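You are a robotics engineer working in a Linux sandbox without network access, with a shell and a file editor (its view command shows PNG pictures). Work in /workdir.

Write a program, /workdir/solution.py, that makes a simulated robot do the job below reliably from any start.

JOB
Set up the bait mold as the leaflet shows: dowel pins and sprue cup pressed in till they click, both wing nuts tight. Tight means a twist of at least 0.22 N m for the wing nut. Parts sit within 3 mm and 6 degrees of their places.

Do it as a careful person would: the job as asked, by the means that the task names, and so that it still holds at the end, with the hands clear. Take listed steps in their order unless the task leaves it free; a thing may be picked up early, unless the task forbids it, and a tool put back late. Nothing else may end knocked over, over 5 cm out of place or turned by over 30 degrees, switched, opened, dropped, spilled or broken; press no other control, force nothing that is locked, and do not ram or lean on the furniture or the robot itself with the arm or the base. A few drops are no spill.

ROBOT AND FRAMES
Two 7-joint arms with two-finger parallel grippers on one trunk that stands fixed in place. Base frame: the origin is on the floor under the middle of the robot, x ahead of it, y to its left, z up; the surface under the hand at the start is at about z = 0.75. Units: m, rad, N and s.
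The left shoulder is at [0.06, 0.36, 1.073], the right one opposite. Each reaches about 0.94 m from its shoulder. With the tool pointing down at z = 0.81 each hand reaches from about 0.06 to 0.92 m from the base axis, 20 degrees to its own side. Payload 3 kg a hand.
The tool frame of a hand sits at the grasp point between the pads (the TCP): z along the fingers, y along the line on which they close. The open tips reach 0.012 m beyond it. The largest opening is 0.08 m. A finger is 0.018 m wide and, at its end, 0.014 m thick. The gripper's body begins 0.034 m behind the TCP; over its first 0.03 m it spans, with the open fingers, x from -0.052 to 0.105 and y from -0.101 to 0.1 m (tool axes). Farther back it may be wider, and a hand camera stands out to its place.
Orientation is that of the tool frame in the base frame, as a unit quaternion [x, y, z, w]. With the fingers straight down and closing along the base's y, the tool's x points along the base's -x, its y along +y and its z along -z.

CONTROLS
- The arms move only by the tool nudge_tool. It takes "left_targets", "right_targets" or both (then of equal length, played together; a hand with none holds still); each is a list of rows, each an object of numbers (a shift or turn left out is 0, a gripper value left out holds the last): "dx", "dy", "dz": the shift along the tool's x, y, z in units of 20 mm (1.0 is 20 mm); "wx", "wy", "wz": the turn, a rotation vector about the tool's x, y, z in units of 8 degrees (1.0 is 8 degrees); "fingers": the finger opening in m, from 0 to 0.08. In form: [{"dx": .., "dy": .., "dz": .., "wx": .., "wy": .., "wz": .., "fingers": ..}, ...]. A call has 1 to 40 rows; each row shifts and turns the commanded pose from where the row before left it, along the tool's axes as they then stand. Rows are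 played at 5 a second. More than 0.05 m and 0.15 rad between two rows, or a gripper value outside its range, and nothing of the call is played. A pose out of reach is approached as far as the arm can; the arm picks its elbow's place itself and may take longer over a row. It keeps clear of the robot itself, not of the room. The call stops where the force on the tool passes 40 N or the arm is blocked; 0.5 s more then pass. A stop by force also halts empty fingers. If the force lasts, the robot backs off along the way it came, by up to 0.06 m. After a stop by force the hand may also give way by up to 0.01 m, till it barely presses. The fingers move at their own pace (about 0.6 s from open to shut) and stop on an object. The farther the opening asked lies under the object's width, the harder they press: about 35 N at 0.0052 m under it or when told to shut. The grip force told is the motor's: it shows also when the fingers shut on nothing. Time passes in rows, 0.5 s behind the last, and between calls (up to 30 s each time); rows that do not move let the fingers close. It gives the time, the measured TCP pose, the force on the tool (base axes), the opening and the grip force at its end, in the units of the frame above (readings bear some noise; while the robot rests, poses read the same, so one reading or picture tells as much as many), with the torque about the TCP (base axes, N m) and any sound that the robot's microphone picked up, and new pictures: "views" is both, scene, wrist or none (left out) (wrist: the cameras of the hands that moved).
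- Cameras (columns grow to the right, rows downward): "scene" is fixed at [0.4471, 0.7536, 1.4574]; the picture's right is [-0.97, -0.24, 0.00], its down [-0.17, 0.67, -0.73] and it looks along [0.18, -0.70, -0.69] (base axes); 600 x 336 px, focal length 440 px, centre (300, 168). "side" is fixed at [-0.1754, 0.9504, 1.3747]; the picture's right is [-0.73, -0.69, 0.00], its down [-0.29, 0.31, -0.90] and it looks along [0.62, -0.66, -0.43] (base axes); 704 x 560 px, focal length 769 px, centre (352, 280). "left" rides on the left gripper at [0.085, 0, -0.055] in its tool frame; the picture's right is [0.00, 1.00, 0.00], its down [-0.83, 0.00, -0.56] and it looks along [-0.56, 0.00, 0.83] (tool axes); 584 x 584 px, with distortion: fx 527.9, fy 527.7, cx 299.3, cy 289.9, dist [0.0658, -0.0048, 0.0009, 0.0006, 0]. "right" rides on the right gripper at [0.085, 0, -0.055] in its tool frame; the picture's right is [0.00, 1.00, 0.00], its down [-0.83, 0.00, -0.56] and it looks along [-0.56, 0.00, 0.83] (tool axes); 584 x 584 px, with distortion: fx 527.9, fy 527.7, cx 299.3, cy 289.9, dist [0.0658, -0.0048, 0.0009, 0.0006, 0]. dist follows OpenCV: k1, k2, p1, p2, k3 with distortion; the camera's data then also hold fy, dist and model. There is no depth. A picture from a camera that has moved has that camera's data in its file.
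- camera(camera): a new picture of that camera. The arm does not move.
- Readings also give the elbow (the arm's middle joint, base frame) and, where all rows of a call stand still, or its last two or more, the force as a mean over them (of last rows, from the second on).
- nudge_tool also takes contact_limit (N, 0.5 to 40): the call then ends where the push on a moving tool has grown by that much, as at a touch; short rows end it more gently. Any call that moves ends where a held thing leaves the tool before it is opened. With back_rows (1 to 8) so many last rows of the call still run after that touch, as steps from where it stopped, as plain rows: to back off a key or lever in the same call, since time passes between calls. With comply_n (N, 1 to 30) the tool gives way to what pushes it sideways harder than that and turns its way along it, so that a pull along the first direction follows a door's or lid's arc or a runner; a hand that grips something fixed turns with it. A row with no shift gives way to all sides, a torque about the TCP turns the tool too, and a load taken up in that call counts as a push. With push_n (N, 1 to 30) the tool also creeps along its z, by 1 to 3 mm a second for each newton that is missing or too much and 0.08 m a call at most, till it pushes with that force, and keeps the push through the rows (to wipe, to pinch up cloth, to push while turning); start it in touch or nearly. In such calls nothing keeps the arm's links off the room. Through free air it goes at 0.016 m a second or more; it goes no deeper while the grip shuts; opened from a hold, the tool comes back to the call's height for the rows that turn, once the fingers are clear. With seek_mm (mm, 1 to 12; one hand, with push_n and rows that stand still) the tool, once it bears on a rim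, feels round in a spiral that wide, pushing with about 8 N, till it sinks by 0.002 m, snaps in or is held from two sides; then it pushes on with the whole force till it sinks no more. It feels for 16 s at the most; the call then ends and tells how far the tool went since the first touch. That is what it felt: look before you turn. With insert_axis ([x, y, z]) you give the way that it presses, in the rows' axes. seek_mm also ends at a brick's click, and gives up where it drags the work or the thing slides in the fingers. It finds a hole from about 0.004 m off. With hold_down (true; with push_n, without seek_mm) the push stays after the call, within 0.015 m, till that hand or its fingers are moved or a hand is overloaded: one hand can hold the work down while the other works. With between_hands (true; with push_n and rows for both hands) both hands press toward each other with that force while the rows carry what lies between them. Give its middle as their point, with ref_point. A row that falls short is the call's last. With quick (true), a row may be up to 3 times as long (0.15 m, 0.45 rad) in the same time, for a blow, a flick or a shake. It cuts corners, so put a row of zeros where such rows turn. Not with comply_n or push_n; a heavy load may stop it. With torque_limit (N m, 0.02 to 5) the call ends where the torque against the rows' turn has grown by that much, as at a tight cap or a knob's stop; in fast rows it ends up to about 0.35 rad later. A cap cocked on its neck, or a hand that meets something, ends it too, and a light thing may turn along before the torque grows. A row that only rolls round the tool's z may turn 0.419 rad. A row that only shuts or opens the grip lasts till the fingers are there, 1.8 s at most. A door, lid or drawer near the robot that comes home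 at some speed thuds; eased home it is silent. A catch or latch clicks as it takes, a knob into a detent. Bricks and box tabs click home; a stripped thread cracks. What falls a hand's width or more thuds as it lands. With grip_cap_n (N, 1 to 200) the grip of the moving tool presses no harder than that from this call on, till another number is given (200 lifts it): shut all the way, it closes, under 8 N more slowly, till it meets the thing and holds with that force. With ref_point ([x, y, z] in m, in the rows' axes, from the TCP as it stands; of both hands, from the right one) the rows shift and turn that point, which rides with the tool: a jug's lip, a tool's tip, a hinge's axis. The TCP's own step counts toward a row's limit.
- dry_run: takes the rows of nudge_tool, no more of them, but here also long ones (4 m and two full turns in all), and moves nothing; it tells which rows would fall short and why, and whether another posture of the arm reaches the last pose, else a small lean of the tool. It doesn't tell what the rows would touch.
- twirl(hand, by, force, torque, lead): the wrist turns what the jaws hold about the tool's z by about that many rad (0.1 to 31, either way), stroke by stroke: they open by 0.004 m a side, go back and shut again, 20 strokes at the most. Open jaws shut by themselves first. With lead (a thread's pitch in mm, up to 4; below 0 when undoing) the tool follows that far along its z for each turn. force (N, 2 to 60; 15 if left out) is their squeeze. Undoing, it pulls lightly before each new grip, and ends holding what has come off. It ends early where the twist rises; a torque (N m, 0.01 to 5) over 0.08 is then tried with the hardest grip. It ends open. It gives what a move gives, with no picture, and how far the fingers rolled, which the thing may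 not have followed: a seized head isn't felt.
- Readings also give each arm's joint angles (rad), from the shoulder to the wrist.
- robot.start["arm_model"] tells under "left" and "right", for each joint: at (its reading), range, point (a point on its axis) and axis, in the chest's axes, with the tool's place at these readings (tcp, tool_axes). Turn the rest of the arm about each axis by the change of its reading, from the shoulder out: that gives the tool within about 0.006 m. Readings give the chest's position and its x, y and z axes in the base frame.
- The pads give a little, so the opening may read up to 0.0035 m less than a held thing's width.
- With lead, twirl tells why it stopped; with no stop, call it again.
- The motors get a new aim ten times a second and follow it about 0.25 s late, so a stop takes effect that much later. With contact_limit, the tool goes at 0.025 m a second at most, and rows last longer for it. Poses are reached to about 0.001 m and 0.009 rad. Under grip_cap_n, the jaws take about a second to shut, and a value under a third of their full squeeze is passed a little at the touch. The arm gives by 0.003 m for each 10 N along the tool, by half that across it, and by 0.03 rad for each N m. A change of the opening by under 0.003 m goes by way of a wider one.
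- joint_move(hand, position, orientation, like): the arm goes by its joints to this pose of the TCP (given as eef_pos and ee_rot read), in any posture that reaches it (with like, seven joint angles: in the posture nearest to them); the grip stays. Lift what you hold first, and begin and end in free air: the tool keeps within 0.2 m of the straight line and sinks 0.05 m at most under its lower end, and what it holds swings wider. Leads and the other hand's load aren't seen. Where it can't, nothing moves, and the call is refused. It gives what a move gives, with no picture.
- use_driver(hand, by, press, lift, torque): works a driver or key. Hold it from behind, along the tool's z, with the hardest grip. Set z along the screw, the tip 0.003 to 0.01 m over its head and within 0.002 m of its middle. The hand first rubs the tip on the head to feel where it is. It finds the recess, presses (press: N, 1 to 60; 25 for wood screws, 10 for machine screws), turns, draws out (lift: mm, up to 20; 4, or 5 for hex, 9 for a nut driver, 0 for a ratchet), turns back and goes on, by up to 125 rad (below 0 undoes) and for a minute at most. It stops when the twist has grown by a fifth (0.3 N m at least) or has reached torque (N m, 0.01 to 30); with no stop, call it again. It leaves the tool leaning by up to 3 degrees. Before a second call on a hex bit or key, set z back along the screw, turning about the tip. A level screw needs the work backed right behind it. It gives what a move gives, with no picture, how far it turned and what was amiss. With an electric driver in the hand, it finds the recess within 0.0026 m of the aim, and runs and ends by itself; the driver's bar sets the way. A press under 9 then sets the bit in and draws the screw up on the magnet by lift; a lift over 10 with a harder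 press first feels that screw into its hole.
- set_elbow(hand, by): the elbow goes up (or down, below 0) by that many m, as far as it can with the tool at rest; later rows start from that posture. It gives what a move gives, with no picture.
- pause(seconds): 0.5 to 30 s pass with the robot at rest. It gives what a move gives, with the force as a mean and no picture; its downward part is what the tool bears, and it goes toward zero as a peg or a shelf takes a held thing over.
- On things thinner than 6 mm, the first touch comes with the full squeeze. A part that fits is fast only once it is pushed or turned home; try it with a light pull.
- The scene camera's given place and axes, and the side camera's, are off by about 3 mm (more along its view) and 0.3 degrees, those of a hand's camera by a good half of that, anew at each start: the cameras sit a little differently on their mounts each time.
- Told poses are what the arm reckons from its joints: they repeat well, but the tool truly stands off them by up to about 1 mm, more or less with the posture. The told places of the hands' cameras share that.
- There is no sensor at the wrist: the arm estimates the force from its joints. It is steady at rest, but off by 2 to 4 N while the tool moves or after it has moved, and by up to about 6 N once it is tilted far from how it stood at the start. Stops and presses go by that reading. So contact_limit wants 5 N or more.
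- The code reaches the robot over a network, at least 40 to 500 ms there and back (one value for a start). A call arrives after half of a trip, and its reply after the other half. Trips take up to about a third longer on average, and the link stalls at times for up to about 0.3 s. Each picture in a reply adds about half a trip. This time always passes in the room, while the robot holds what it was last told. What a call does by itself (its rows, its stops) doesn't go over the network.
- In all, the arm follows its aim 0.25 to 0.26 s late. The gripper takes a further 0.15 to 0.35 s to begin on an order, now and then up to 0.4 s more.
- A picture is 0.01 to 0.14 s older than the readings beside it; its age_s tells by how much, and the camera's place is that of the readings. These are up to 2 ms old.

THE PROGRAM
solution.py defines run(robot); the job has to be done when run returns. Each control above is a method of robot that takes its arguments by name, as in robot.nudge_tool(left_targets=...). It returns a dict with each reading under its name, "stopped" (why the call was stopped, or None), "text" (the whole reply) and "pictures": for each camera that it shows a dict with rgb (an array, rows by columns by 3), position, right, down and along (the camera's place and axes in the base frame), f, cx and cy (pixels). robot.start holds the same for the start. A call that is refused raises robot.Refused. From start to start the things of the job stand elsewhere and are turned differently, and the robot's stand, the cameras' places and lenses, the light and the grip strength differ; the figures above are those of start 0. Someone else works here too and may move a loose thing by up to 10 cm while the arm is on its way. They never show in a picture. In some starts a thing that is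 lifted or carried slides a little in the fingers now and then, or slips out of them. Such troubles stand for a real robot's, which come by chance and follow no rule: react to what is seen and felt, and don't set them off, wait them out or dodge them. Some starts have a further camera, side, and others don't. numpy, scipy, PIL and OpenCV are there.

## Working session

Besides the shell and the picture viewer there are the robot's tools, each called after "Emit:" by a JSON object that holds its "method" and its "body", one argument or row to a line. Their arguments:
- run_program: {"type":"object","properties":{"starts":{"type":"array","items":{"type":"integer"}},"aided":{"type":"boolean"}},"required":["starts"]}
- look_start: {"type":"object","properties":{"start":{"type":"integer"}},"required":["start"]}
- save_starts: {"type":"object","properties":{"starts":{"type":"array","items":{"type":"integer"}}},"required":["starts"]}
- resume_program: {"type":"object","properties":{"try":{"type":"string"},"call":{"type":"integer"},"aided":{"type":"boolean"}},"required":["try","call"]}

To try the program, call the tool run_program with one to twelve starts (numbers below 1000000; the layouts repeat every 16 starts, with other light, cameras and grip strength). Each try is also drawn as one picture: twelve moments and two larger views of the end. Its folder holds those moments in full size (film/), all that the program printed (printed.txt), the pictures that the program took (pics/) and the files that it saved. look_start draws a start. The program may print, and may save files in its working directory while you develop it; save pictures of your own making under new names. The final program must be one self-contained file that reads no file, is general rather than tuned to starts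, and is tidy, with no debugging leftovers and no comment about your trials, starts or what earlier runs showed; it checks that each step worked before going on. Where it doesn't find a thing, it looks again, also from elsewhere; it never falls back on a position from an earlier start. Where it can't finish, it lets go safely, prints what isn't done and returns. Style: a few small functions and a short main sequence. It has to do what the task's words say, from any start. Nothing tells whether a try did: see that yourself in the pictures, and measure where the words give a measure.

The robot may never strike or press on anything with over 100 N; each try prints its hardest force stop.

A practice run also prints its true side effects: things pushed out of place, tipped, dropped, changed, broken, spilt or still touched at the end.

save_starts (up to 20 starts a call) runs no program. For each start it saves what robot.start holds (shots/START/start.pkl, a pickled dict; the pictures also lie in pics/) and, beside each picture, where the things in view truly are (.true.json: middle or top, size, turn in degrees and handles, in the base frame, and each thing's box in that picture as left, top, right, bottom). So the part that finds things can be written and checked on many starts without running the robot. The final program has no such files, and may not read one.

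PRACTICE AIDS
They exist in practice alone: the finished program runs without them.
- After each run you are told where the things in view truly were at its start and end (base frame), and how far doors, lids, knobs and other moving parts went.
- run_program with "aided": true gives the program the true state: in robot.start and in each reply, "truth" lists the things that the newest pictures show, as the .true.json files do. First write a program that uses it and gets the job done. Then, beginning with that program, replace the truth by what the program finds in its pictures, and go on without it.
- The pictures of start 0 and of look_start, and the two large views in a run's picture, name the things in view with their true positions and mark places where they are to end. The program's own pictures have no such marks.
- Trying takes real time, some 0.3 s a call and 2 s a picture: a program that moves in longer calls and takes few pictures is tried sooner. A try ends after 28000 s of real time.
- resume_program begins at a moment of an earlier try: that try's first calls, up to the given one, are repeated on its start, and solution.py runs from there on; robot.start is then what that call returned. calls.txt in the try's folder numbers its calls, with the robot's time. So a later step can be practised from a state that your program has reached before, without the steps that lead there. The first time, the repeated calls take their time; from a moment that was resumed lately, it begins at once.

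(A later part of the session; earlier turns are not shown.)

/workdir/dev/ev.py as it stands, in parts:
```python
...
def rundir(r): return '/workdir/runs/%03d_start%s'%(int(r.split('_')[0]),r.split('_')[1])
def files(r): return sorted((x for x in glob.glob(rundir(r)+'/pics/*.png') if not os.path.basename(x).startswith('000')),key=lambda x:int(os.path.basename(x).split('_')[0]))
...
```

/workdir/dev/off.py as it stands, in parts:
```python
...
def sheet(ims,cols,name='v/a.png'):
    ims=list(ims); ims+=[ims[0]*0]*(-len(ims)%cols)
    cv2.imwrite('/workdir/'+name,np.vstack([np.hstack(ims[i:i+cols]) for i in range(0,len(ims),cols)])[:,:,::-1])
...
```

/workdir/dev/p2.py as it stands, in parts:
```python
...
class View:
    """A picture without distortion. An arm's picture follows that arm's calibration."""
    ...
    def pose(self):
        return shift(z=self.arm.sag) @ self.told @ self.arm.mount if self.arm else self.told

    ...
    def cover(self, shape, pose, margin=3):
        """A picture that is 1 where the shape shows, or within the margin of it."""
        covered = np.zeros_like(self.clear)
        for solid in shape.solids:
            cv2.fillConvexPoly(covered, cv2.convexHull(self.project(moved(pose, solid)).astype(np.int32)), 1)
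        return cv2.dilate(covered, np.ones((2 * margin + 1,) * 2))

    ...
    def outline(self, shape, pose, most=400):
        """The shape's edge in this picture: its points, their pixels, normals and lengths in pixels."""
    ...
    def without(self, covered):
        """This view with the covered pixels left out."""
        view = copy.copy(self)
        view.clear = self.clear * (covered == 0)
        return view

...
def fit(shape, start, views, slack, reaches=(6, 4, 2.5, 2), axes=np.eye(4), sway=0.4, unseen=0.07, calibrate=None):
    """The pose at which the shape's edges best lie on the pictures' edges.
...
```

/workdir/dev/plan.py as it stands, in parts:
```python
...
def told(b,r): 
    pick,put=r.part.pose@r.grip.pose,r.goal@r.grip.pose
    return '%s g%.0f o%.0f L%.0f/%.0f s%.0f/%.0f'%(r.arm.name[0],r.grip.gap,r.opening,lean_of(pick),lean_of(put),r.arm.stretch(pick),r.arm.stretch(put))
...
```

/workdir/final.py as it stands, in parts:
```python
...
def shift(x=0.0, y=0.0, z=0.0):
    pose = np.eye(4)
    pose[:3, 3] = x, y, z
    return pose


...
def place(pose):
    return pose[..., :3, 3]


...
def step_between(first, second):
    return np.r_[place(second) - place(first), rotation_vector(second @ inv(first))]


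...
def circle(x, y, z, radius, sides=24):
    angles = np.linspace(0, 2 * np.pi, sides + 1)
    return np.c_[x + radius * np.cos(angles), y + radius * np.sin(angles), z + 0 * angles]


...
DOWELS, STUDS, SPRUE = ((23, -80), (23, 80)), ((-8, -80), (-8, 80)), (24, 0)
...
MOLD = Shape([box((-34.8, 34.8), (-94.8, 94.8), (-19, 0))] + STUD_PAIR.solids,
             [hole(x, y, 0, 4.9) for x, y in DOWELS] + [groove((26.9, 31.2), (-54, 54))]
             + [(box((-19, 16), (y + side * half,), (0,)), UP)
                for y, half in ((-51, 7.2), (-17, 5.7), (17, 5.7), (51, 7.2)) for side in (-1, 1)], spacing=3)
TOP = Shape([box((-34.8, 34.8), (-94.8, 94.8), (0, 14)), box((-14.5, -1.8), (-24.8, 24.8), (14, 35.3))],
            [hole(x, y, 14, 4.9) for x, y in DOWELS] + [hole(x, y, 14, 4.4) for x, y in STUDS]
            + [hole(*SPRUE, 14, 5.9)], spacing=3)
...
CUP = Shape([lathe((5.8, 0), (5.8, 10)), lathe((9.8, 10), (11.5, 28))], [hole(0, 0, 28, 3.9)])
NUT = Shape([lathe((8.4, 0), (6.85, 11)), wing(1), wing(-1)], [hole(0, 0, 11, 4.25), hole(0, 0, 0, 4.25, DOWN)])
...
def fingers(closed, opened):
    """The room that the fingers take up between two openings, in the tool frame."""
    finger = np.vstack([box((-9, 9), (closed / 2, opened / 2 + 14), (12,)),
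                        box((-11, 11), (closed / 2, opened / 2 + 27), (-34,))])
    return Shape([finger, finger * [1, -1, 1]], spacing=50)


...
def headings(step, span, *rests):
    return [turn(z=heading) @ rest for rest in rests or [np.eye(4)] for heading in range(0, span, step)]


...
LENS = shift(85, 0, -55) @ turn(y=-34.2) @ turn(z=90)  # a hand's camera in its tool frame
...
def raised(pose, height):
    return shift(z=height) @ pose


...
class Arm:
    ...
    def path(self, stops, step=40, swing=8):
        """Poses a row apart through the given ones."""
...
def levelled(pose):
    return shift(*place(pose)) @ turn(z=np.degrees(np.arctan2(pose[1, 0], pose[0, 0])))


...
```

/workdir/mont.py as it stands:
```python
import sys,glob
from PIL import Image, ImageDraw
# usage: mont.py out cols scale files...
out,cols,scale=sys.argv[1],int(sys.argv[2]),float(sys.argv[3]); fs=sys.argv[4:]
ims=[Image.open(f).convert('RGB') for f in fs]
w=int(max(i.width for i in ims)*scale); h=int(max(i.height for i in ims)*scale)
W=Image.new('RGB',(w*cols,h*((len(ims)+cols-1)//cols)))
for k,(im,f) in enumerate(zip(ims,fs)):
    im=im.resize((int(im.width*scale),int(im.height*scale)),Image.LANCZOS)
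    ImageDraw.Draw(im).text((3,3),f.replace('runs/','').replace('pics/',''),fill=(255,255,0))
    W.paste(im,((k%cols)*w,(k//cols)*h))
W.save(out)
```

Emit:
{"method": "run_program", "body": {
  "starts": [132,133,134,135,136,137,138,139],
  "aided": false
}}

```text
start 132: the program ran to its end; ended at 1494 s after 696 calls; force stops 1, the hardest at 40 N; side effects: none; picture: runs/037_start132/film.png
truly, at the start (base frame, m): thick core rod middle [0.688, 0.134, 0.777], turned -90.0 degrees; thin core rod middle [0.688, 0.178, 0.776], turned -90.0 degrees; thin core rod middle [0.688, 0.046, 0.776], turned -90.0 degrees; thick core rod middle [0.688, 0.09, 0.777], turned -90.0 degrees; mold top middle [0.849, -0.053, 0.784], turned -91.0 degrees; dowel pin middle [0.716, -0.423, 0.762], turned -122.0 degrees; dowel pin middle [0.572, -0.065, 0.762], turned 156.0 degrees; wing nut middle [0.559, -0.379, 0.757], turned 93.0 degrees; wing nut middle [0.819, -0.269, 0.771], turned 137.0 degrees; sprue cup middle [0.788, -0.365, 0.774], turned 98.0 degrees; bait mold middle [0.691, -0.1, 0.786], turned -90.0 degrees; mold work board middle [0.733, -0.1, 0.762], turned -90.0 degrees
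truly, at the end (base frame, m): thick core rod middle [0.668, -0.049, 0.786], turned -90.0 degrees; thin core rod middle [0.668, -0.083, 0.786], turned -90.0 degrees; thin core rod middle [0.668, -0.117, 0.786], turned -90.0 degrees; thick core rod middle [0.667, -0.151, 0.786], turned -90.0 degrees; mold top middle [0.688, -0.101, 0.804], turned -90.0 degrees; dowel pin middle [0.711, -0.02, 0.785], turned -105.0 degrees; dowel pin middle [0.71, -0.18, 0.785], turned 144.0 degrees; wing nut middle [0.68, -0.02, 0.811], turned -115.0 degrees; wing nut middle [0.679, -0.18, 0.811], turned 109.0 degrees; sprue cup middle [0.712, -0.101, 0.804], turned 142.0 degrees
sprue cup: the sprue cup has not clicked home
sprue cup: the sprue cup has not clicked home
sprue cup: the sprue cup has not clicked home
sprue cup: the sprue cup has not clicked home
sprue cup: the sprue cup has not clicked home
sprue cup: the sprue cup has not clicked home
sprue cup: the sprue cup has not clicked home
sprue cup: the sprue cup has not clicked home
Stopped: gave up on the sprue cup
Not done: sprue cup

start 133: the program ran to its end; ended at 1520 s after 543 calls; force stops 0; side effects: none; picture: runs/037_start133/film.png
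truly, at the start (base frame, m): thick core rod middle [0.538, 0.334, 0.777], turned -90.0 degrees; thin core rod middle [0.538, 0.378, 0.776], turned -90.0 degrees; thin core rod middle [0.538, 0.246, 0.776], turned -90.0 degrees; thick core rod middle [0.538, 0.29, 0.777], turned -90.0 degrees; mold top middle [0.687, 0.123, 0.786], turned -84.0 degrees; dowel pin middle [0.609, 0.242, 0.772], turned -118.0 degrees; dowel pin middle [0.424, 0.092, 0.762], turned -24.0 degrees; wing nut middle [0.457, -0.004, 0.771], turned 123.0 degrees; wing nut middle [0.54, -0.236, 0.757], turned -179.0 degrees; sprue cup middle [0.587, -0.131, 0.774], turned 143.0 degrees; bait mold middle [0.541, 0.1, 0.786], turned -90.0 degrees; mold work board middle [0.583, 0.1, 0.762], turned -90.0 degrees
truly, at the end (base frame, m): thick core rod middle [0.518, 0.151, 0.786], turned -90.0 degrees; thin core rod middle [0.518, 0.117, 0.786], turned -89.0 degrees; thin core rod middle [0.518, 0.084, 0.786], turned -91.0 degrees; thick core rod middle [0.517, 0.049, 0.786], turned -90.0 degrees; mold top middle [0.538, 0.101, 0.804], turned -90.0 degrees; dowel pin middle [0.561, 0.18, 0.785], turned -149.0 degrees; dowel pin middle [0.561, 0.02, 0.785], turned 28.0 degrees; wing nut middle [0.53, 0.021, 0.811], turned 152.0 degrees; wing nut middle [0.53, 0.181, 0.811], turned 82.0 degrees; sprue cup middle [0.562, 0.101, 0.804], turned 97.0 degrees
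left wing nut: the fingers did not close on the wing nut
left wing nut: the wing nut slipped out of the fingers
left wing nut: no wing nut is to be found
The mold is set up.

start 134: the program ran to its end; ended at 973 s after 428 calls; force stops 0; side effects: none; picture: runs/037_start134/film.png
truly, at the start (base frame, m): thick core rod middle [0.588, 0.334, 0.777], turned -90.0 degrees; thin core rod middle [0.588, 0.378, 0.776], turned -90.0 degrees; thin core rod middle [0.588, 0.246, 0.776], turned -90.0 degrees; thick core rod middle [0.588, 0.29, 0.777], turned -90.0 degrees; mold top middle [0.728, 0.1, 0.786], turned -90.0 degrees; dowel pin middle [0.801, -0.062, 0.762], turned -124.0 degrees; dowel pin middle [0.483, 0.169, 0.762], turned 100.0 degrees; wing nut middle [0.639, -0.114, 0.771], turned -95.0 degrees; wing nut middle [0.445, -0.052, 0.761], turned -43.0 degrees; sprue cup middle [0.455, 0.098, 0.764], turned -177.0 degrees; bait mold middle [0.591, 0.1, 0.786], turned -90.0 degrees; mold work board middle [0.633, 0.1, 0.762], turned -90.0 degrees
truly, at the end (base frame, m): thick core rod middle [0.568, 0.151, 0.786], turned -90.0 degrees; thin core rod middle [0.569, 0.117, 0.786], turned -89.0 degrees; thin core rod middle [0.568, 0.083, 0.786], turned -91.0 degrees; thick core rod middle [0.568, 0.049, 0.786], turned -90.0 degrees; mold top middle [0.588, 0.1, 0.804], turned -90.0 degrees; dowel pin middle [0.611, 0.18, 0.786], turned -107.0 degrees; dowel pin middle [0.611, 0.02, 0.786], turned 71.0 degrees; wing nut middle [0.58, 0.02, 0.811], turned -142.0 degrees; wing nut middle [0.58, 0.18, 0.811], turned -107.0 degrees; sprue cup middle [0.612, 0.1, 0.804], turned -106.0 degrees
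The mold is set up.

start 135: the program ran to its end; ended at 951 s after 405 calls; force stops 0; side effects: none; picture: runs/037_start135/film.png
truly, at the start (base frame, m): thick core rod middle [0.688, 0.184, 0.777], turned -90.0 degrees; thin core rod middle [0.688, 0.228, 0.776], turned -90.0 degrees; thin core rod middle [0.688, 0.096, 0.776], turned -90.0 degrees; thick core rod middle [0.688, 0.14, 0.777], turned -90.0 degrees; mold top middle [0.828, -0.05, 0.786], turned -90.0 degrees; dowel pin middle [0.595, -0.003, 0.772], turned 126.0 degrees; dowel pin middle [0.689, -0.347, 0.772], turned 157.0 degrees; wing nut middle [0.771, -0.273, 0.771], turned -147.0 degrees; wing nut middle [0.829, -0.286, 0.771], turned 42.0 degrees; sprue cup middle [0.864, -0.233, 0.774], turned 4.0 degrees; bait mold middle [0.691, -0.05, 0.786], turned -90.0 degrees; mold work board middle [0.733, -0.05, 0.762], turned -90.0 degrees
truly, at the end (base frame, m): thick core rod middle [0.668, 0.002, 0.786], turned -90.0 degrees; thin core rod middle [0.668, -0.032, 0.786], turned -90.0 degrees; thin core rod middle [0.668, -0.066, 0.786], turned -91.0 degrees; thick core rod middle [0.668, -0.1, 0.786], turned -90.0 degrees; mold top middle [0.688, -0.049, 0.804], turned -90.0 degrees; dowel pin middle [0.711, -0.129, 0.785], turned 77.0 degrees; dowel pin middle [0.711, 0.031, 0.785], turned 161.0 degrees; wing nut middle [0.68, -0.129, 0.811], turned -167.0 degrees; wing nut middle [0.68, 0.031, 0.811], turned 37.0 degrees; sprue cup middle [0.712, -0.049, 0.804], turned 7.0 degrees
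The mold is set up.

start 136: the program ran to its end; ended at 1370 s after 523 calls; force stops 1, the hardest at 40 N; side effects: none; picture: runs/037_start136/film.png
truly, at the start (base frame, m): thick core rod middle [0.638, 0.334, 0.777], turned -90.0 degrees; thin core rod middle [0.638, 0.378, 0.776], turned -90.0 degrees; thin core rod middle [0.638, 0.246, 0.776], turned -90.0 degrees; thick core rod middle [0.638, 0.29, 0.777], turned -90.0 degrees; mold top middle [0.743, -0.182, 0.778], turned 11.0 degrees; dowel pin middle [0.842, 0.125, 0.755], turned 94.0 degrees; dowel pin middle [0.738, -0.109, 0.772], turned -34.0 degrees; wing nut middle [0.5, 0.075, 0.761], turned 81.0 degrees; wing nut middle [0.85, -0.056, 0.756], turned -111.0 degrees; sprue cup middle [0.723, -0.003, 0.774], turned -29.0 degrees; bait mold middle [0.641, 0.1, 0.786], turned -90.0 degrees; mold work board middle [0.683, 0.1, 0.762], turned -90.0 degrees
truly, at the end (base frame, m): thick core rod middle [0.618, 0.15, 0.786], turned -90.0 degrees; thin core rod middle [0.618, 0.117, 0.786], turned -90.0 degrees; thin core rod middle [0.618, 0.083, 0.786], turned -90.0 degrees; thick core rod middle [0.618, 0.048, 0.786], turned -90.0 degrees; mold top middle [0.638, 0.099, 0.804], turned -90.0 degrees; dowel pin middle [0.661, 0.179, 0.785], turned 121.0 degrees; dowel pin middle [0.66, 0.019, 0.785], turned 7.0 degrees; wing nut middle [0.629, 0.019, 0.811], turned -30.0 degrees; wing nut middle [0.63, 0.179, 0.811], turned -91.0 degrees; sprue cup middle [0.662, 0.099, 0.804], turned 5.0 degrees
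The mold is set up.

start 137: the program ran to its end; ended at 902 s after 409 calls; force stops 0; side effects: none; picture: runs/037_start137/film.png
truly, at the start (base frame, m): thick core rod middle [0.588, 0.234, 0.777], turned -90.0 degrees; thin core rod middle [0.588, 0.278, 0.776], turned -90.0 degrees; thin core rod middle [0.588, 0.146, 0.776], turned -90.0 degrees; thick core rod middle [0.588, 0.19, 0.777], turned -90.0 degrees; mold top middle [0.728, 0.0, 0.786], turned -90.0 degrees; dowel pin middle [0.457, 0.015, 0.762], turned -63.0 degrees; dowel pin middle [0.589, -0.325, 0.762], turned 112.0 degrees; wing nut middle [0.581, -0.16, 0.771], turned 61.0 degrees; wing nut middle [0.685, -0.3, 0.771], turned -113.0 degrees; sprue cup middle [0.661, -0.146, 0.774], turned 144.0 degrees; bait mold middle [0.591, 0.0, 0.786], turned -90.0 degrees; mold work board middle [0.633, 0.0, 0.762], turned -90.0 degrees
truly, at the end (base frame, m): thick core rod middle [0.568, -0.05, 0.786], turned -90.0 degrees; thin core rod middle [0.569, 0.018, 0.786], turned -89.0 degrees; thin core rod middle [0.569, -0.016, 0.786], turned -91.0 degrees; thick core rod middle [0.568, 0.052, 0.786], turned -90.0 degrees; mold top middle [0.589, 0.001, 0.804], turned -90.0 degrees; dowel pin middle [0.612, -0.079, 0.785], turned -78.0 degrees; dowel pin middle [0.612, 0.081, 0.786], turned 123.0 degrees; wing nut middle [0.581, -0.079, 0.811], turned 61.0 degrees; wing nut middle [0.581, 0.081, 0.811], turned -127.0 degrees; sprue cup middle [0.613, 0.001, 0.804], turned 97.0 degrees
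The mold is set up.

start 138: the program ran to its end; ended at 869 s after 378 calls; force stops 0; side effects: none; picture: runs/037_start138/film.png
truly, at the start (base frame, m): thick core rod middle [0.688, 0.234, 0.777], turned -90.0 degrees; thin core rod middle [0.688, 0.278, 0.776], turned -90.0 degrees; thin core rod middle [0.688, 0.146, 0.776], turned -90.0 degrees; thick core rod middle [0.688, 0.19, 0.777], turned -90.0 degrees; mold top middle [0.8, 0.11, 0.784], turned 82.0 degrees; dowel pin middle [0.786, -0.281, 0.772], turned 111.0 degrees; dowel pin middle [0.684, -0.231, 0.772], turned -113.0 degrees; wing nut middle [0.542, -0.23, 0.761], turned 127.0 degrees; wing nut middle [0.542, 0.02, 0.761], turned -20.0 degrees; sprue cup middle [0.689, -0.285, 0.774], turned -139.0 degrees; bait mold middle [0.691, 0.0, 0.786], turned -90.0 degrees; mold work board middle [0.733, 0.0, 0.762], turned -90.0 degrees
truly, at the end (base frame, m): thick core rod middle [0.668, 0.052, 0.786], turned -90.0 degrees; thin core rod middle [0.669, 0.018, 0.786], turned -90.0 degrees; thin core rod middle [0.668, -0.017, 0.786], turned -91.0 degrees; thick core rod middle [0.668, -0.051, 0.786], turned -90.0 degrees; mold top middle [0.688, 0.0, 0.804], turned -90.0 degrees; dowel pin middle [0.711, 0.08, 0.785], turned 139.0 degrees; dowel pin middle [0.711, -0.08, 0.785], turned -130.0 degrees; wing nut middle [0.68, 0.08, 0.811], turned 28.0 degrees; wing nut middle [0.68, -0.08, 0.811], turned -147.0 degrees; sprue cup middle [0.712, 0.0, 0.804], turned 166.0 degrees
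The mold is set up.

start 139: the program ran to its end; ended at 961 s after 426 calls; force stops 0; side effects: none; picture: runs/037_start139/film.png
truly, at the start (base frame, m): thick core rod middle [0.688, 0.284, 0.777], turned -90.0 degrees; thin core rod middle [0.688, 0.328, 0.776], turned -90.0 degrees; thin core rod middle [0.688, 0.196, 0.776], turned -90.0 degrees; thick core rod middle [0.688, 0.24, 0.777], turned -90.0 degrees; mold top middle [0.838, 0.208, 0.782], turned 80.0 degrees; dowel pin middle [0.887, -0.039, 0.762], turned -137.0 degrees; dowel pin middle [0.565, -0.111, 0.762], turned 125.0 degrees; wing nut middle [0.711, -0.281, 0.761], turned 8.0 degrees; wing nut middle [0.594, 0.027, 0.771], turned 154.0 degrees; sprue cup middle [0.542, -0.057, 0.764], turned 57.0 degrees; bait mold middle [0.691, 0.05, 0.786], turned -90.0 degrees; mold work board middle [0.733, 0.05, 0.762], turned -90.0 degrees
truly, at the end (base frame, m): thick core rod middle [0.668, 0.1, 0.786], turned -90.0 degrees; thin core rod middle [0.668, 0.066, 0.786], turned -89.0 degrees; thin core rod middle [0.668, 0.032, 0.786], turned -89.0 degrees; thick core rod middle [0.668, -0.002, 0.786], turned -90.0 degrees; mold top middle [0.687, 0.049, 0.804], turned -90.0 degrees; dowel pin middle [0.711, 0.129, 0.785], turned 149.0 degrees; dowel pin middle [0.71, -0.031, 0.785], turned 108.0 degrees; wing nut middle [0.68, 0.129, 0.811], turned -91.0 degrees; wing nut middle [0.679, -0.031, 0.811], turned 69.0 degrees; sprue cup middle [0.711, 0.049, 0.804], turned 92.0 degrees
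The mold is set up.
```

```bash
cd /workdir; R=runs/037_start132; ls $R/pics | grep png | tail -75 | tr '\n' ' '; echo; awk 'NR>=425 && NR<=530 {printf "%s %s %s; ", $1,$2,substr($4,1,3)}' $R/calls.txt
```

```text
156_left.png 159_left.png 172_left.png 178_left.png 179_left.png 180_left.png 183_left.png 192_left.png 197_left.png 199_left.png 200_left.png 204_right.png 206_right.png 212_right.png 224_right.png 225_right.png 226_right.png 227_right.png 231_right.png 243_right.png 255_right.png 326_right.png 327_right.png 328_right.png 335_right.png 351_right.png 352_right.png 357_left.png 374_left.png 375_left.png 378_left.png 390_left.png 402_left.png 469_left.png 471_right.png 472_right.png 475_right.png 484_right.png 496_right.png 507_right.png 508_right.png 511_right.png 522_right.png 536_right.png 546_right.png 547_right.png 550_right.png 563_right.png 575_right.png 582_right.png 583_right.png 586_right.png 597_right.png 604_right.png 609_right.png 610_right.png 613_right.png 627_right.png 636_right.png 649_right.png 655_right.png 656_right.png 659_right.png 671_right.png 680_right.png 691_right.png 692_right.png 696_right.png 703_right.png 715_right.png 720_right.png 721_right.png 724_right.png 733_right.png 744_right.png 
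425 968.4 dry; 426 968.5 dry; 427 971.0 nud; 428 972.2 nud; 429 973.0 nud; 430 973.9 nud; 431 974.8 nud; 432 977.2 nud; 433 978.9 nud; 434 980.1 nud; 435 981.6 nud; 436 985.5 nud; 437 986.6 nud; 438 987.5 nud; 439 988.4 nud; 440 989.2 nud; 441 990.1 nud; 442 992.5 nud; 443 1006.7 nud; 444 1008.5 nud; 445 1009.8 nud; 446 1011.2 nud; 447 1013.4 nud; 448 1014.9 nud; 449 1015.9 nud; 450 1016.8 nud; 451 1017.6 nud; 452 1018.5 nud; 453 1019.4 nud; 454 1020.2 nud; 455 1021.1 nud; 456 1025.4 nud; 457 1026.9 nud; 458 1029.8 nud; 459 1034.7 nud; 460 1036.7 dry; 461 1036.8 dry; 462 1040.9 nud; 463 1042.2 nud; 464 1043.1 nud; 465 1044.0 nud; 466 1044.8 nud; 467 1045.7 nud; 468 1046.5 nud; 469 1049.0 nud; 470 1052.1 nud; 471 1053.3 nud; 472 1054.8 nud; 473 1057.3 nud; 474 1058.4 nud; 475 1059.3 nud; 476 1060.2 nud; 477 1061.0 nud; 478 1061.9 nud; 479 1062.8 nud; 480 1063.6 nud; 481 1065.7 nud; 482 1069.3 nud; 483 1070.3 nud; 484 1071.6 nud; 485 1073.1 nud; 486 1075.2 nud; 487 1076.6 nud; 488 1077.7 nud; 489 1078.5 nud; 490 1079.4 nud; 491 1080.3 nud; 492 1081.1 nud; 493 1082.0 nud; 494 1086.2 nud; 495 1087.7 nud; 496 1090.7 nud; 497 1095.5 nud; 498 1097.5 dry; 499 1097.6 dry; 500 1102.1 nud; 501 1103.5 nud; 502 1104.3 nud; 503 1105.2 nud; 504 1106.2 nud; 505 1107.0 nud; 506 1107.9 nud; 507 1108.7 nud; 508 1111.2 nud; 509 1114.3 nud; 510 1115.6 nud; 511 1117.1 nud; 512 1120.0 nud; 513 1121.1 nud; 514 1122.0 nud; 515 1122.9 nud; 516 1123.7 nud; 517 1124.6 nud; 518 1125.4 nud; 519 1127.3 nud; 520 1133.4 nud; 521 1134.5 nud; 522 1136.5 nud; 523 1137.9 nud; 524 1140.0 nud; 525 1141.4 nud; 526 1142.5 nud; 527 1143.3 nud; 528 1144.2 nud; 529 1148.2 nud; 530 1149.7 nud; 
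```

View /workdir/runs/037_start132/film.png

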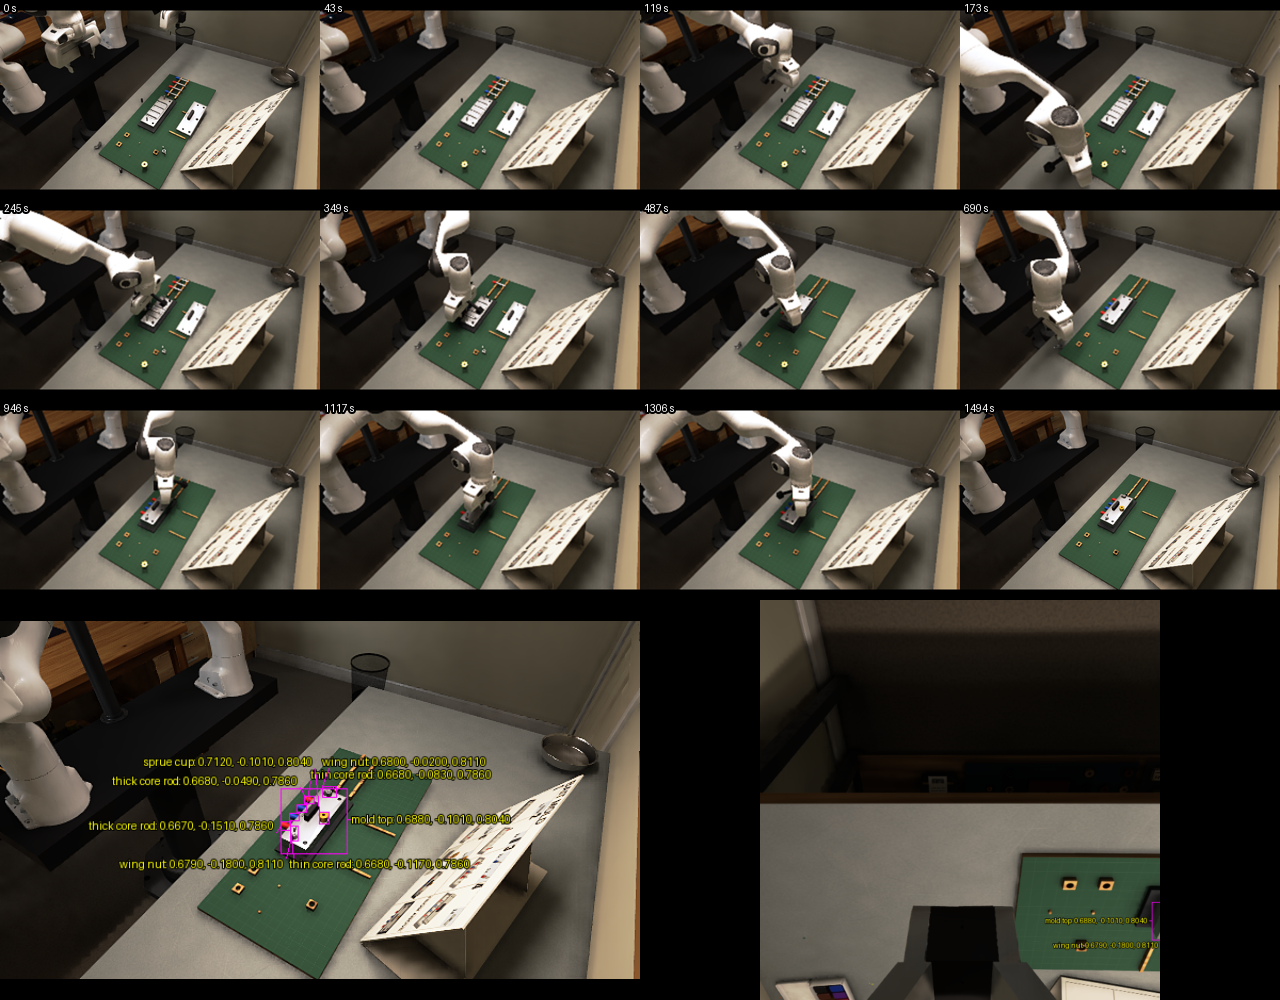

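```bash
cd /workdir && P=runs/037_start132/pics; python3 mont.py v/a.png 4 0.68 $P/475_right.png $P/484_right.png $P/496_right.png $P/507_right.png $P/508_right.png $P/511_right.png $P/522_right.png $P/536_right.png $P/546_right.png $P/720_right.png $P/733_right.png $P/744_right.png; for n in 484 496 507 511 522 536 744; do cut -c1-140 $P/${n}_right.json; echo; done
```

```text
{"position": [0.6371, -0.1418, 0.8977], "right": [-0.4927, 0.8702, -0.0055], "down": [0.7176, 0.41, 0.5631], "along": [0.4922, 0.2735, -0.82

{"position": [0.6358, -0.1431, 0.92], "right": [-0.487, 0.8733, -0.001], "down": [0.7214, 0.403, 0.5632], "along": [0.4924, 0.2736, -0.8262]

{"position": [0.6302, -0.1031, 0.9729], "right": [0.0002, 1.0, 0.0019], "down": [0.9124, -0.0009, 0.4093], "along": [0.4093, 0.0016, -0.9124

{"position": [0.6283, -0.1213, 0.9179], "right": [-0.2261, 0.974, 0.0121], "down": [0.8038, 0.1795, 0.5672], "along": [0.5503, 0.138, -0.823

{"position": [0.6362, -0.1445, 0.8934], "right": [-0.4866, 0.8736, 0.0045], "down": [0.7242, 0.4004, 0.5614], "along": [0.4887, 0.2766, -0.8

{"position": [0.635, -0.1444, 0.9195], "right": [-0.4858, 0.8741, 0.0004], "down": [0.7246, 0.4025, 0.5594], "along": [0.4889, 0.2721, -0.82

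{"position": [0.6349, -0.1471, 0.9206], "right": [-0.4923, 0.8705, 0.0002], "down": [0.7178, 0.4058, 0.5658], "along": [0.4925, 0.2787, -0.8
```

View /workdir/v/a.png

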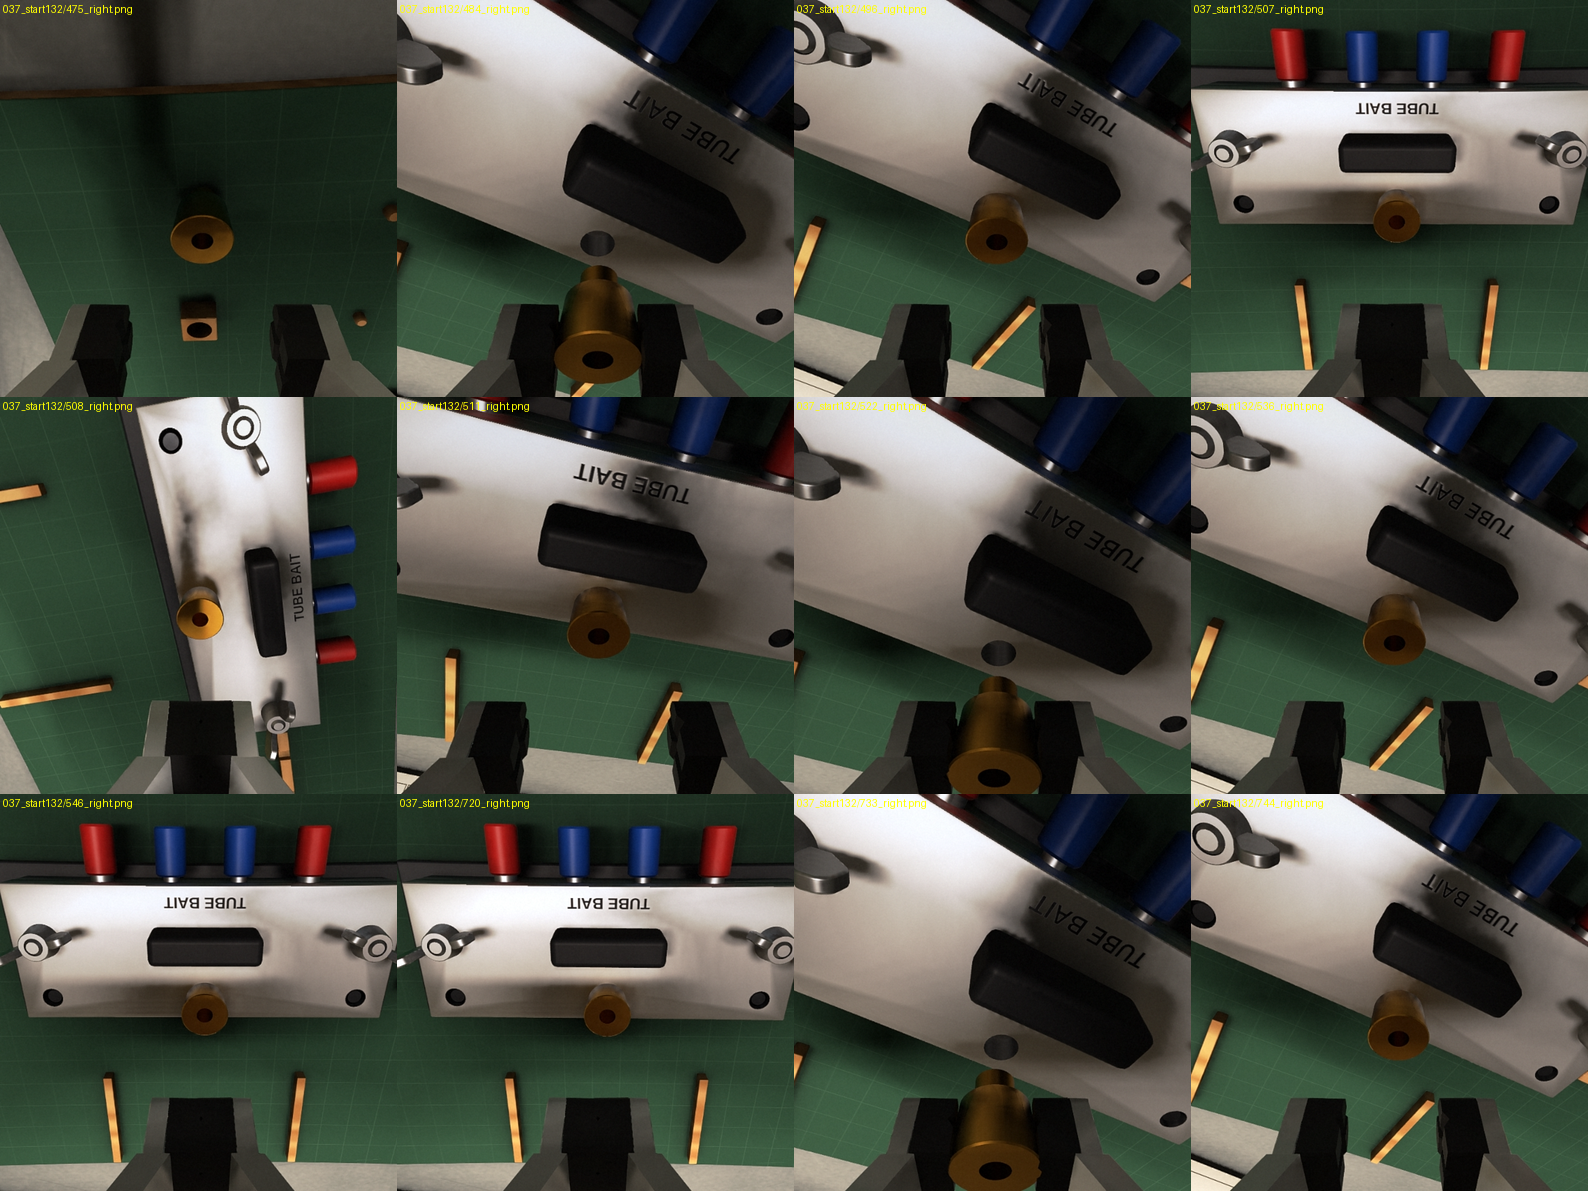

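```bash
cd /workdir && ls runs/037_start132/pics | grep png | head -40 | tr '\n' ' '; echo; cat dev/off.py | head -60; cat dev/ev.py
```

```text
000_left.png 000_right.png 000_scene.png 000_side.png 002_right.png 004_right.png 006_right.png 007_right.png 009_right.png 010_right.png 012_right.png 013_right.png 015_right.png 018_left.png 020_left.png 021_left.png 023_left.png 024_left.png 026_left.png 027_left.png 029_left.png 032_right.png 033_right.png 037_right.png 047_right.png 054_right.png 060_right.png 061_right.png 065_right.png 079_right.png 087_right.png 093_right.png 094_right.png 098_right.png 111_right.png 123_right.png 126_left.png 127_left.png 130_left.png 143_left.png 
import pickle,glob,sys,time,types
for p in ('p1','p1b','p2','p2b','p3'): exec(open(f'/workdir/dev/{p}.py').read())
np.set_printoptions(suppress=True,linewidth=200,precision=2)
def data(s):
    f=sorted(glob.glob(f'/workdir/runs/01[123]_start{s}/data.pkl'))[-1]; d=pickle.load(open(f,'rb'))
    d['arms']={n:types.SimpleNamespace(mount=np.eye(4),name=n,sag=0) for n in('left','right')}
    T={}
    for e in d['log']:
        v=e['view']=View(e['picture'],d['arms'][e['arm']]); v.clear&=1-v.cover(fingers(e['gap'],e['gap']),e['pose'],6)
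        for t in e['truth']: T[(t['name'],tuple(t.get('centre',())))]=t
    d['truth']=list(T.values())
    d['mold']=shift(*(np.array([t for t in T.values() if t['name']=='bait mold'][0]['centre'])*1000-[3.5,0,0]))
    return d
def views(d,tag=None,arm=None): return [e['view'] for e in d['log'] if (tag is None or e['tag'] in tag) and arm in(None,e['arm'])]
def calib(d,verbose=False,tags=('find','cal')):
    out={}
    for n,a in d['arms'].items():
        a.mount=np.eye(4)
        m=fit(MOLD,d['mold'],views(d,'find',n),[10,10,5,1,1,3],(16,6,4)).pose
        r=fit(MOLD,m,views(d,tags,n),[10,10,5,.3,.3,3],(24,12,6,4,2.5,2,2),sway=.25,calibrate=a); m=out[n]=r.pose
        if verbose: print(n,'mold',step_between(d['mold'],m),'mount',step_between(np.eye(4),a.mount),r.share)
    d['fit']=out; return out
def crop(v,centre,half,size=300,things=(),g=.6,field=False):
    c=v.project(np.array(centre,float)); r=half*v.focal[0]/((np.array(centre)-place(v.pose))@v.pose[:3,2]); k=size/2/r
    M=np.array([[k,0,size/2-k*c[0]],[0,k,size/2-k*c[1]]])
    src=255*(v.rgb/255)**g if not field else np.dstack([255*norm(v.edges,axis=2)]*3)
    im=cv2.warpAffine((src*(.5+.5*v.clear[...,None])).astype(np.float32),M,(size,size),flags=cv2.INTER_CUBIC).clip(0,255).astype(np.uint8)
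    for sh,pose in things:
        for u in v.outline(sh,pose,2000)[1]@M[:,:2].T+M[:,2]: cv2.circle(im,tuple(np.round(u*8).astype(int)),6,(255,0,255),-1,shift=3)
    return im
def sheet(ims,cols,name='v/a.png'):
    ims=list(ims); ims+=[ims[0]*0]*(-len(ims)%cols)
    cv2.imwrite('/workdir/'+name,np.vstack([np.hstack(ims[i:i+cols]) for i in range(0,len(ims),cols)])[:,:,::-1])
def ready(s):
    d=data(s); calib(d,tags=('find','cal','survey')); return d
def ortho(d,z,xs,ys,res,V=None):
    m=d['fit']['right']; Y,X=np.meshgrid(np.arange(*ys,res),np.arange(*xs,res)); P=moved(m,np.dstack([X,Y,0*X+z]))
    V=V or views(d,('find','survey')); best=np.full(X.shape,1e9); im=np.zeros(X.shape+(3,),np.uint8)
    for v in V:
        dist=norm(P-place(v.pose),axis=2)+1e9*~v.shows(P); k=dist<best; best[k]=dist[k]; im[k]=v.sample(v.rgb,v.project(P))[k]
    return im
import os; os.path.exists('/workdir/v/a.png') and os.remove('/workdir/v/a.png')
import pickle,glob,sys,time,types,json,os
exec(open('/workdir/final.py').read())
np.set_printoptions(suppress=True,linewidth=200,precision=2)
src=open('/workdir/dev/off.py').read(); exec(src[src.index('def crop'):src.index('def ready')])
os.path.exists('/workdir/v/a.png') and os.remove('/workdir/v/a.png')
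def rundir(r): return '/workdir/runs/%03d_start%s'%(int(r.split('_')[0]),r.split('_')[1])
def files(r): return sorted((x for x in glob.glob(rundir(r)+'/pics/*.png') if not os.path.basename(x).startswith('000')),key=lambda x:int(os.path.basename(x).split('_')[0]))
def pic(r,n,name):
    f=files(r)[n-1]
    p=json.load(open(f[:-4]+'.json')); p['rgb']=cv2.imread(f)[:,:,::-1]; return p
def event(r,i):
    e=dict(pickle.load(open(rundir(r)+'/ev.pkl','rb'))[i]); V=[]
    for n,name,mount,clear,*sag in e['views']:
        v=View(pic(r,n,name),types.SimpleNamespace(mount=mount,name=name,sag=(sag+[0])[0])); v.clear=np.unpackbits(clear)[:584*584].reshape(584,584); V.append(v)
    e['V']=V; e['S']=globals()[e['shape']]; e['tool']=V[-1].told@inv(LENS); return e
def shown(e,v=None,size=400,pose=None,half=None,g=.6):
    pose=e['pose'] if pose is None else pose; S=e['S']; c=moved(pose,(S.corners.min(0)+S.corners.max(0))/2)
    return crop(v or e['V'][-1],c,half or np.ptp(S.corners,axis=0).max()*.75,size,[(S,pose)],g)
if __name__=='__main__' and len(sys.argv)>2 and sys.argv[0].endswith('ev.py'):
    ims=[]
    for a in sys.argv[1:]:
        if '_' in a: r=a; continue
        e=event(r,int(a.rstrip('aw')))
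        for v in (e['V'] if 'a' in a else e['V'][-1:]):
            if 'w' in a:
                im=(255*(v.rgb/255)**.6*(.5+.5*v.clear[...,None])).astype(np.uint8)
                for u in v.outline(e['S'],e['pose'],2000)[1]: cv2.circle(im,tuple(np.clip(np.round(u),-9,999).astype(int)),1,(255,0,255),-1)
                im=cv2.resize(im,(400,400),interpolation=cv2.INTER_AREA)
            else: im=shown(e,v)
            cv2.putText(im,r+' e'+a,(3,14),0,.5,(255,255,0)); ims.append(im)
    sheet(ims,min(4,len(ims)))
```

```bash
cd /workdir && cat > dev/topfit.py <<'E'
import sys
exec(open('/workdir/dev/ev.py').read())
def load(f, arms, gap=None):
    name = f[:-4].split('_')[-1]
    p=json.load(open(f[:-4]+'.json')); p['rgb']=cv2.imread(f)[:,:,::-1]
    v=View(p,arms[name]); v.tool=v.told@inv(LENS); v.file=os.path.basename(f)
    return v.without(v.cover(fingers(0 if gap is None else gap,80 if gap is None else gap),raised(v.tool,arms[name].sag),6))
def calib(r, start):
    F=files(r); arms={n:types.SimpleNamespace(mount=np.eye(4),name=n,sag=0) for n in('right','left')}
    groups=[list(g) for k,g in itertools.groupby(F,key=lambda f:f[:-4].split('_')[-1])]
    out={}
    for n,fs in (('right',groups[0]),('left',groups[1][:8])):
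        V=[load(f,arms,80) for f in fs]
        m=fit(MOLD,start,V,(10,10,5,.3,.3,3),(24,12,6,4,2.5,2,2),sway=.25,calibrate=arms[n]); out[n]=m
    arms['left'].sag=out['right'].pose[2,3]-out['left'].pose[2,3]
    return arms,levelled(out['right'].pose),out
if __name__=='__main__' and sys.argv[0].endswith('topfit.py'):
    r='37_132'; arms,mold,out=calib(r,shift(688,-100,786))
    for n in arms: print(n,place(out[n].pose),out[n].share,step_between(np.eye(4),arms[n].mount),arms[n].sag)
    cur=mold.copy(); ims=[]
    for n in (243,255,326,378,390,402,469,484,496,522,536,563,575,597,604,627,636,671,680,703,715,733,744):
        f=glob.glob(rundir(r)+'/pics/%03d_*.png'%n)[0]; v=load(f,arms)
        hid=sum(v.cover(NUT,mold@shift(*s,14)@t,4) for s in STUDS for t in headings(30,180))
        if n>490: hid=hid+v.cover(CUP,mold@shift(24,0,7),4)
        v=v.without(hid)
        a=fit(TOP,mold,[v],(3,3,2,.15,.15,1.5),(20,8,5,4,3,2.5),sway=.02)
        b=fit(TOP,cur,[v],(3,3,2,.15,.15,1.5),(20,8,5,4,3,2.5),sway=.02); cur=levelled(b.pose)
        print(n,v.arm.name,'fresh',step_between(mold,a.pose),'%.2f'%a.share,'chain',step_between(mold,b.pose)[:3])
        if n in(484,496,536,744):
            im=(255*(v.rgb/255)**.6*(.5+.5*v.clear[...,None])).astype(np.uint8)
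            for u in v.outline(TOP,b.pose,2000)[1]: cv2.circle(im,tuple(np.clip(np.round(u),-9,999).astype(int)),1,(255,0,255),-1)
            ims.append(im)
    sheet(ims,2)
E
python3 dev/topfit.py
```

```text
right [ 688.25 -100.38  786.17] 0.7637976016602778 [ 0.56 -1.56  0.22 -0.13  0.08 -0.01] 0
left [ 686.66 -100.21  785.35] 0.7559518113561802 [ 0.87  1.77  0.18 -0.04 -0.04 -0.03] 0.8127133848892072
243 right fresh [-0.16 -0.48  0.15  0.02  0.14 -0.27] 0.64 chain [-0.16 -0.48  0.15]
255 right fresh [-0.09 -0.48  0.01  0.05  0.07 -0.48] 0.64 chain [-0.11 -0.49  0.  ]
326 right fresh [-0.48 -0.31 -0.13  0.02  0.04 -0.55] 0.63 chain [-0.47 -0.3  -0.13]
378 left fresh [0. 0. 0. 0. 0. 0.] 0.00 chain [-0.47 -0.3  -0.13]
390 left fresh [-2.33  0.    0.19 -0.15 -0.09 -0.54] 0.66 chain [-2.38  0.06  0.29]
402 left fresh [-1.82 -0.27  0.17 -0.21 -0.01 -0.22] 0.76 chain [-1.83 -0.26  0.19]
469 left fresh [-2.04 -0.38  0.31 -0.18 -0.01 -0.14] 0.75 chain [-2.04 -0.39  0.31]
484 right fresh [-0.46  1.08 -1.11 -0.02 -0.69  0.16] 0.42 chain [-0.66 -0.43 -0.6 ]
496 right fresh [-0.59  0.41 -0.54 -0.05 -0.22 -0.22] 0.40 chain [-0.64  0.27 -0.37]
522 right fresh [-0.57 -0.69 -1.51 -0.1  -0.55  0.27] 0.43 chain [-0.62  0.99 -1.39]
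536 right fresh [-0.71 -0.42 -0.11  0.15  0.28 -0.06] 0.44 chain [-0.75 -0.39 -0.04]
563 right fresh [-0.58 -0.62 -1.22 -0.17 -0.52  0.21] 0.42 chain [-0.61 -0.62 -1.17]
575 right fresh [-0.86 -0.18 -0.39  0.1   0.2  -0.08] 0.45 chain [-0.78 -0.3  -0.6 ]
597 right fresh [-0.31  0.98 -0.93 -0.08 -0.5   0.25] 0.45 chain [-0.31  0.99 -0.93]
604 right fresh [-0.66 -0.42 -0.22  0.16  0.27 -0.07] 0.45 chain [-0.37  0.57 -0.98]
627 right fresh [-0.61  0.8  -1.29 -0.01 -0.56  0.22] 0.45 chain [-0.62  0.79 -1.28]
636 right fresh [-0.56  0.67 -1.15 -0.04 -0.49  0.25] 0.46 chain [-0.55  0.68 -1.17]
671 right fresh [-0.63  0.67 -1.01 -0.08 -0.42  0.17] 0.45 chain [-0.63  0.67 -1.02]
680 right fresh [-0.52 -0.19 -0.25  0.05  0.23 -0.16] 0.45 chain [-0.54 -0.2  -0.22]
703 right fresh [-0.38  1.   -1.13 -0.15 -0.49  0.17] 0.45 chain [-0.38  1.   -1.13]
715 right fresh [-0.8  -0.49 -0.35  0.14  0.13 -0.13] 0.44 chain [-0.63  0.3  -0.73]
733 right fresh [-0.35  0.88 -1.32 -0.09 -0.55  0.16] 0.46 chain [-0.35  0.88 -1.32]
744 right fresh [-0.41 -0.41 -0.72  0.25 -0.38 -0.05] 0.41 chain [-0.4  -0.41 -0.75]
```

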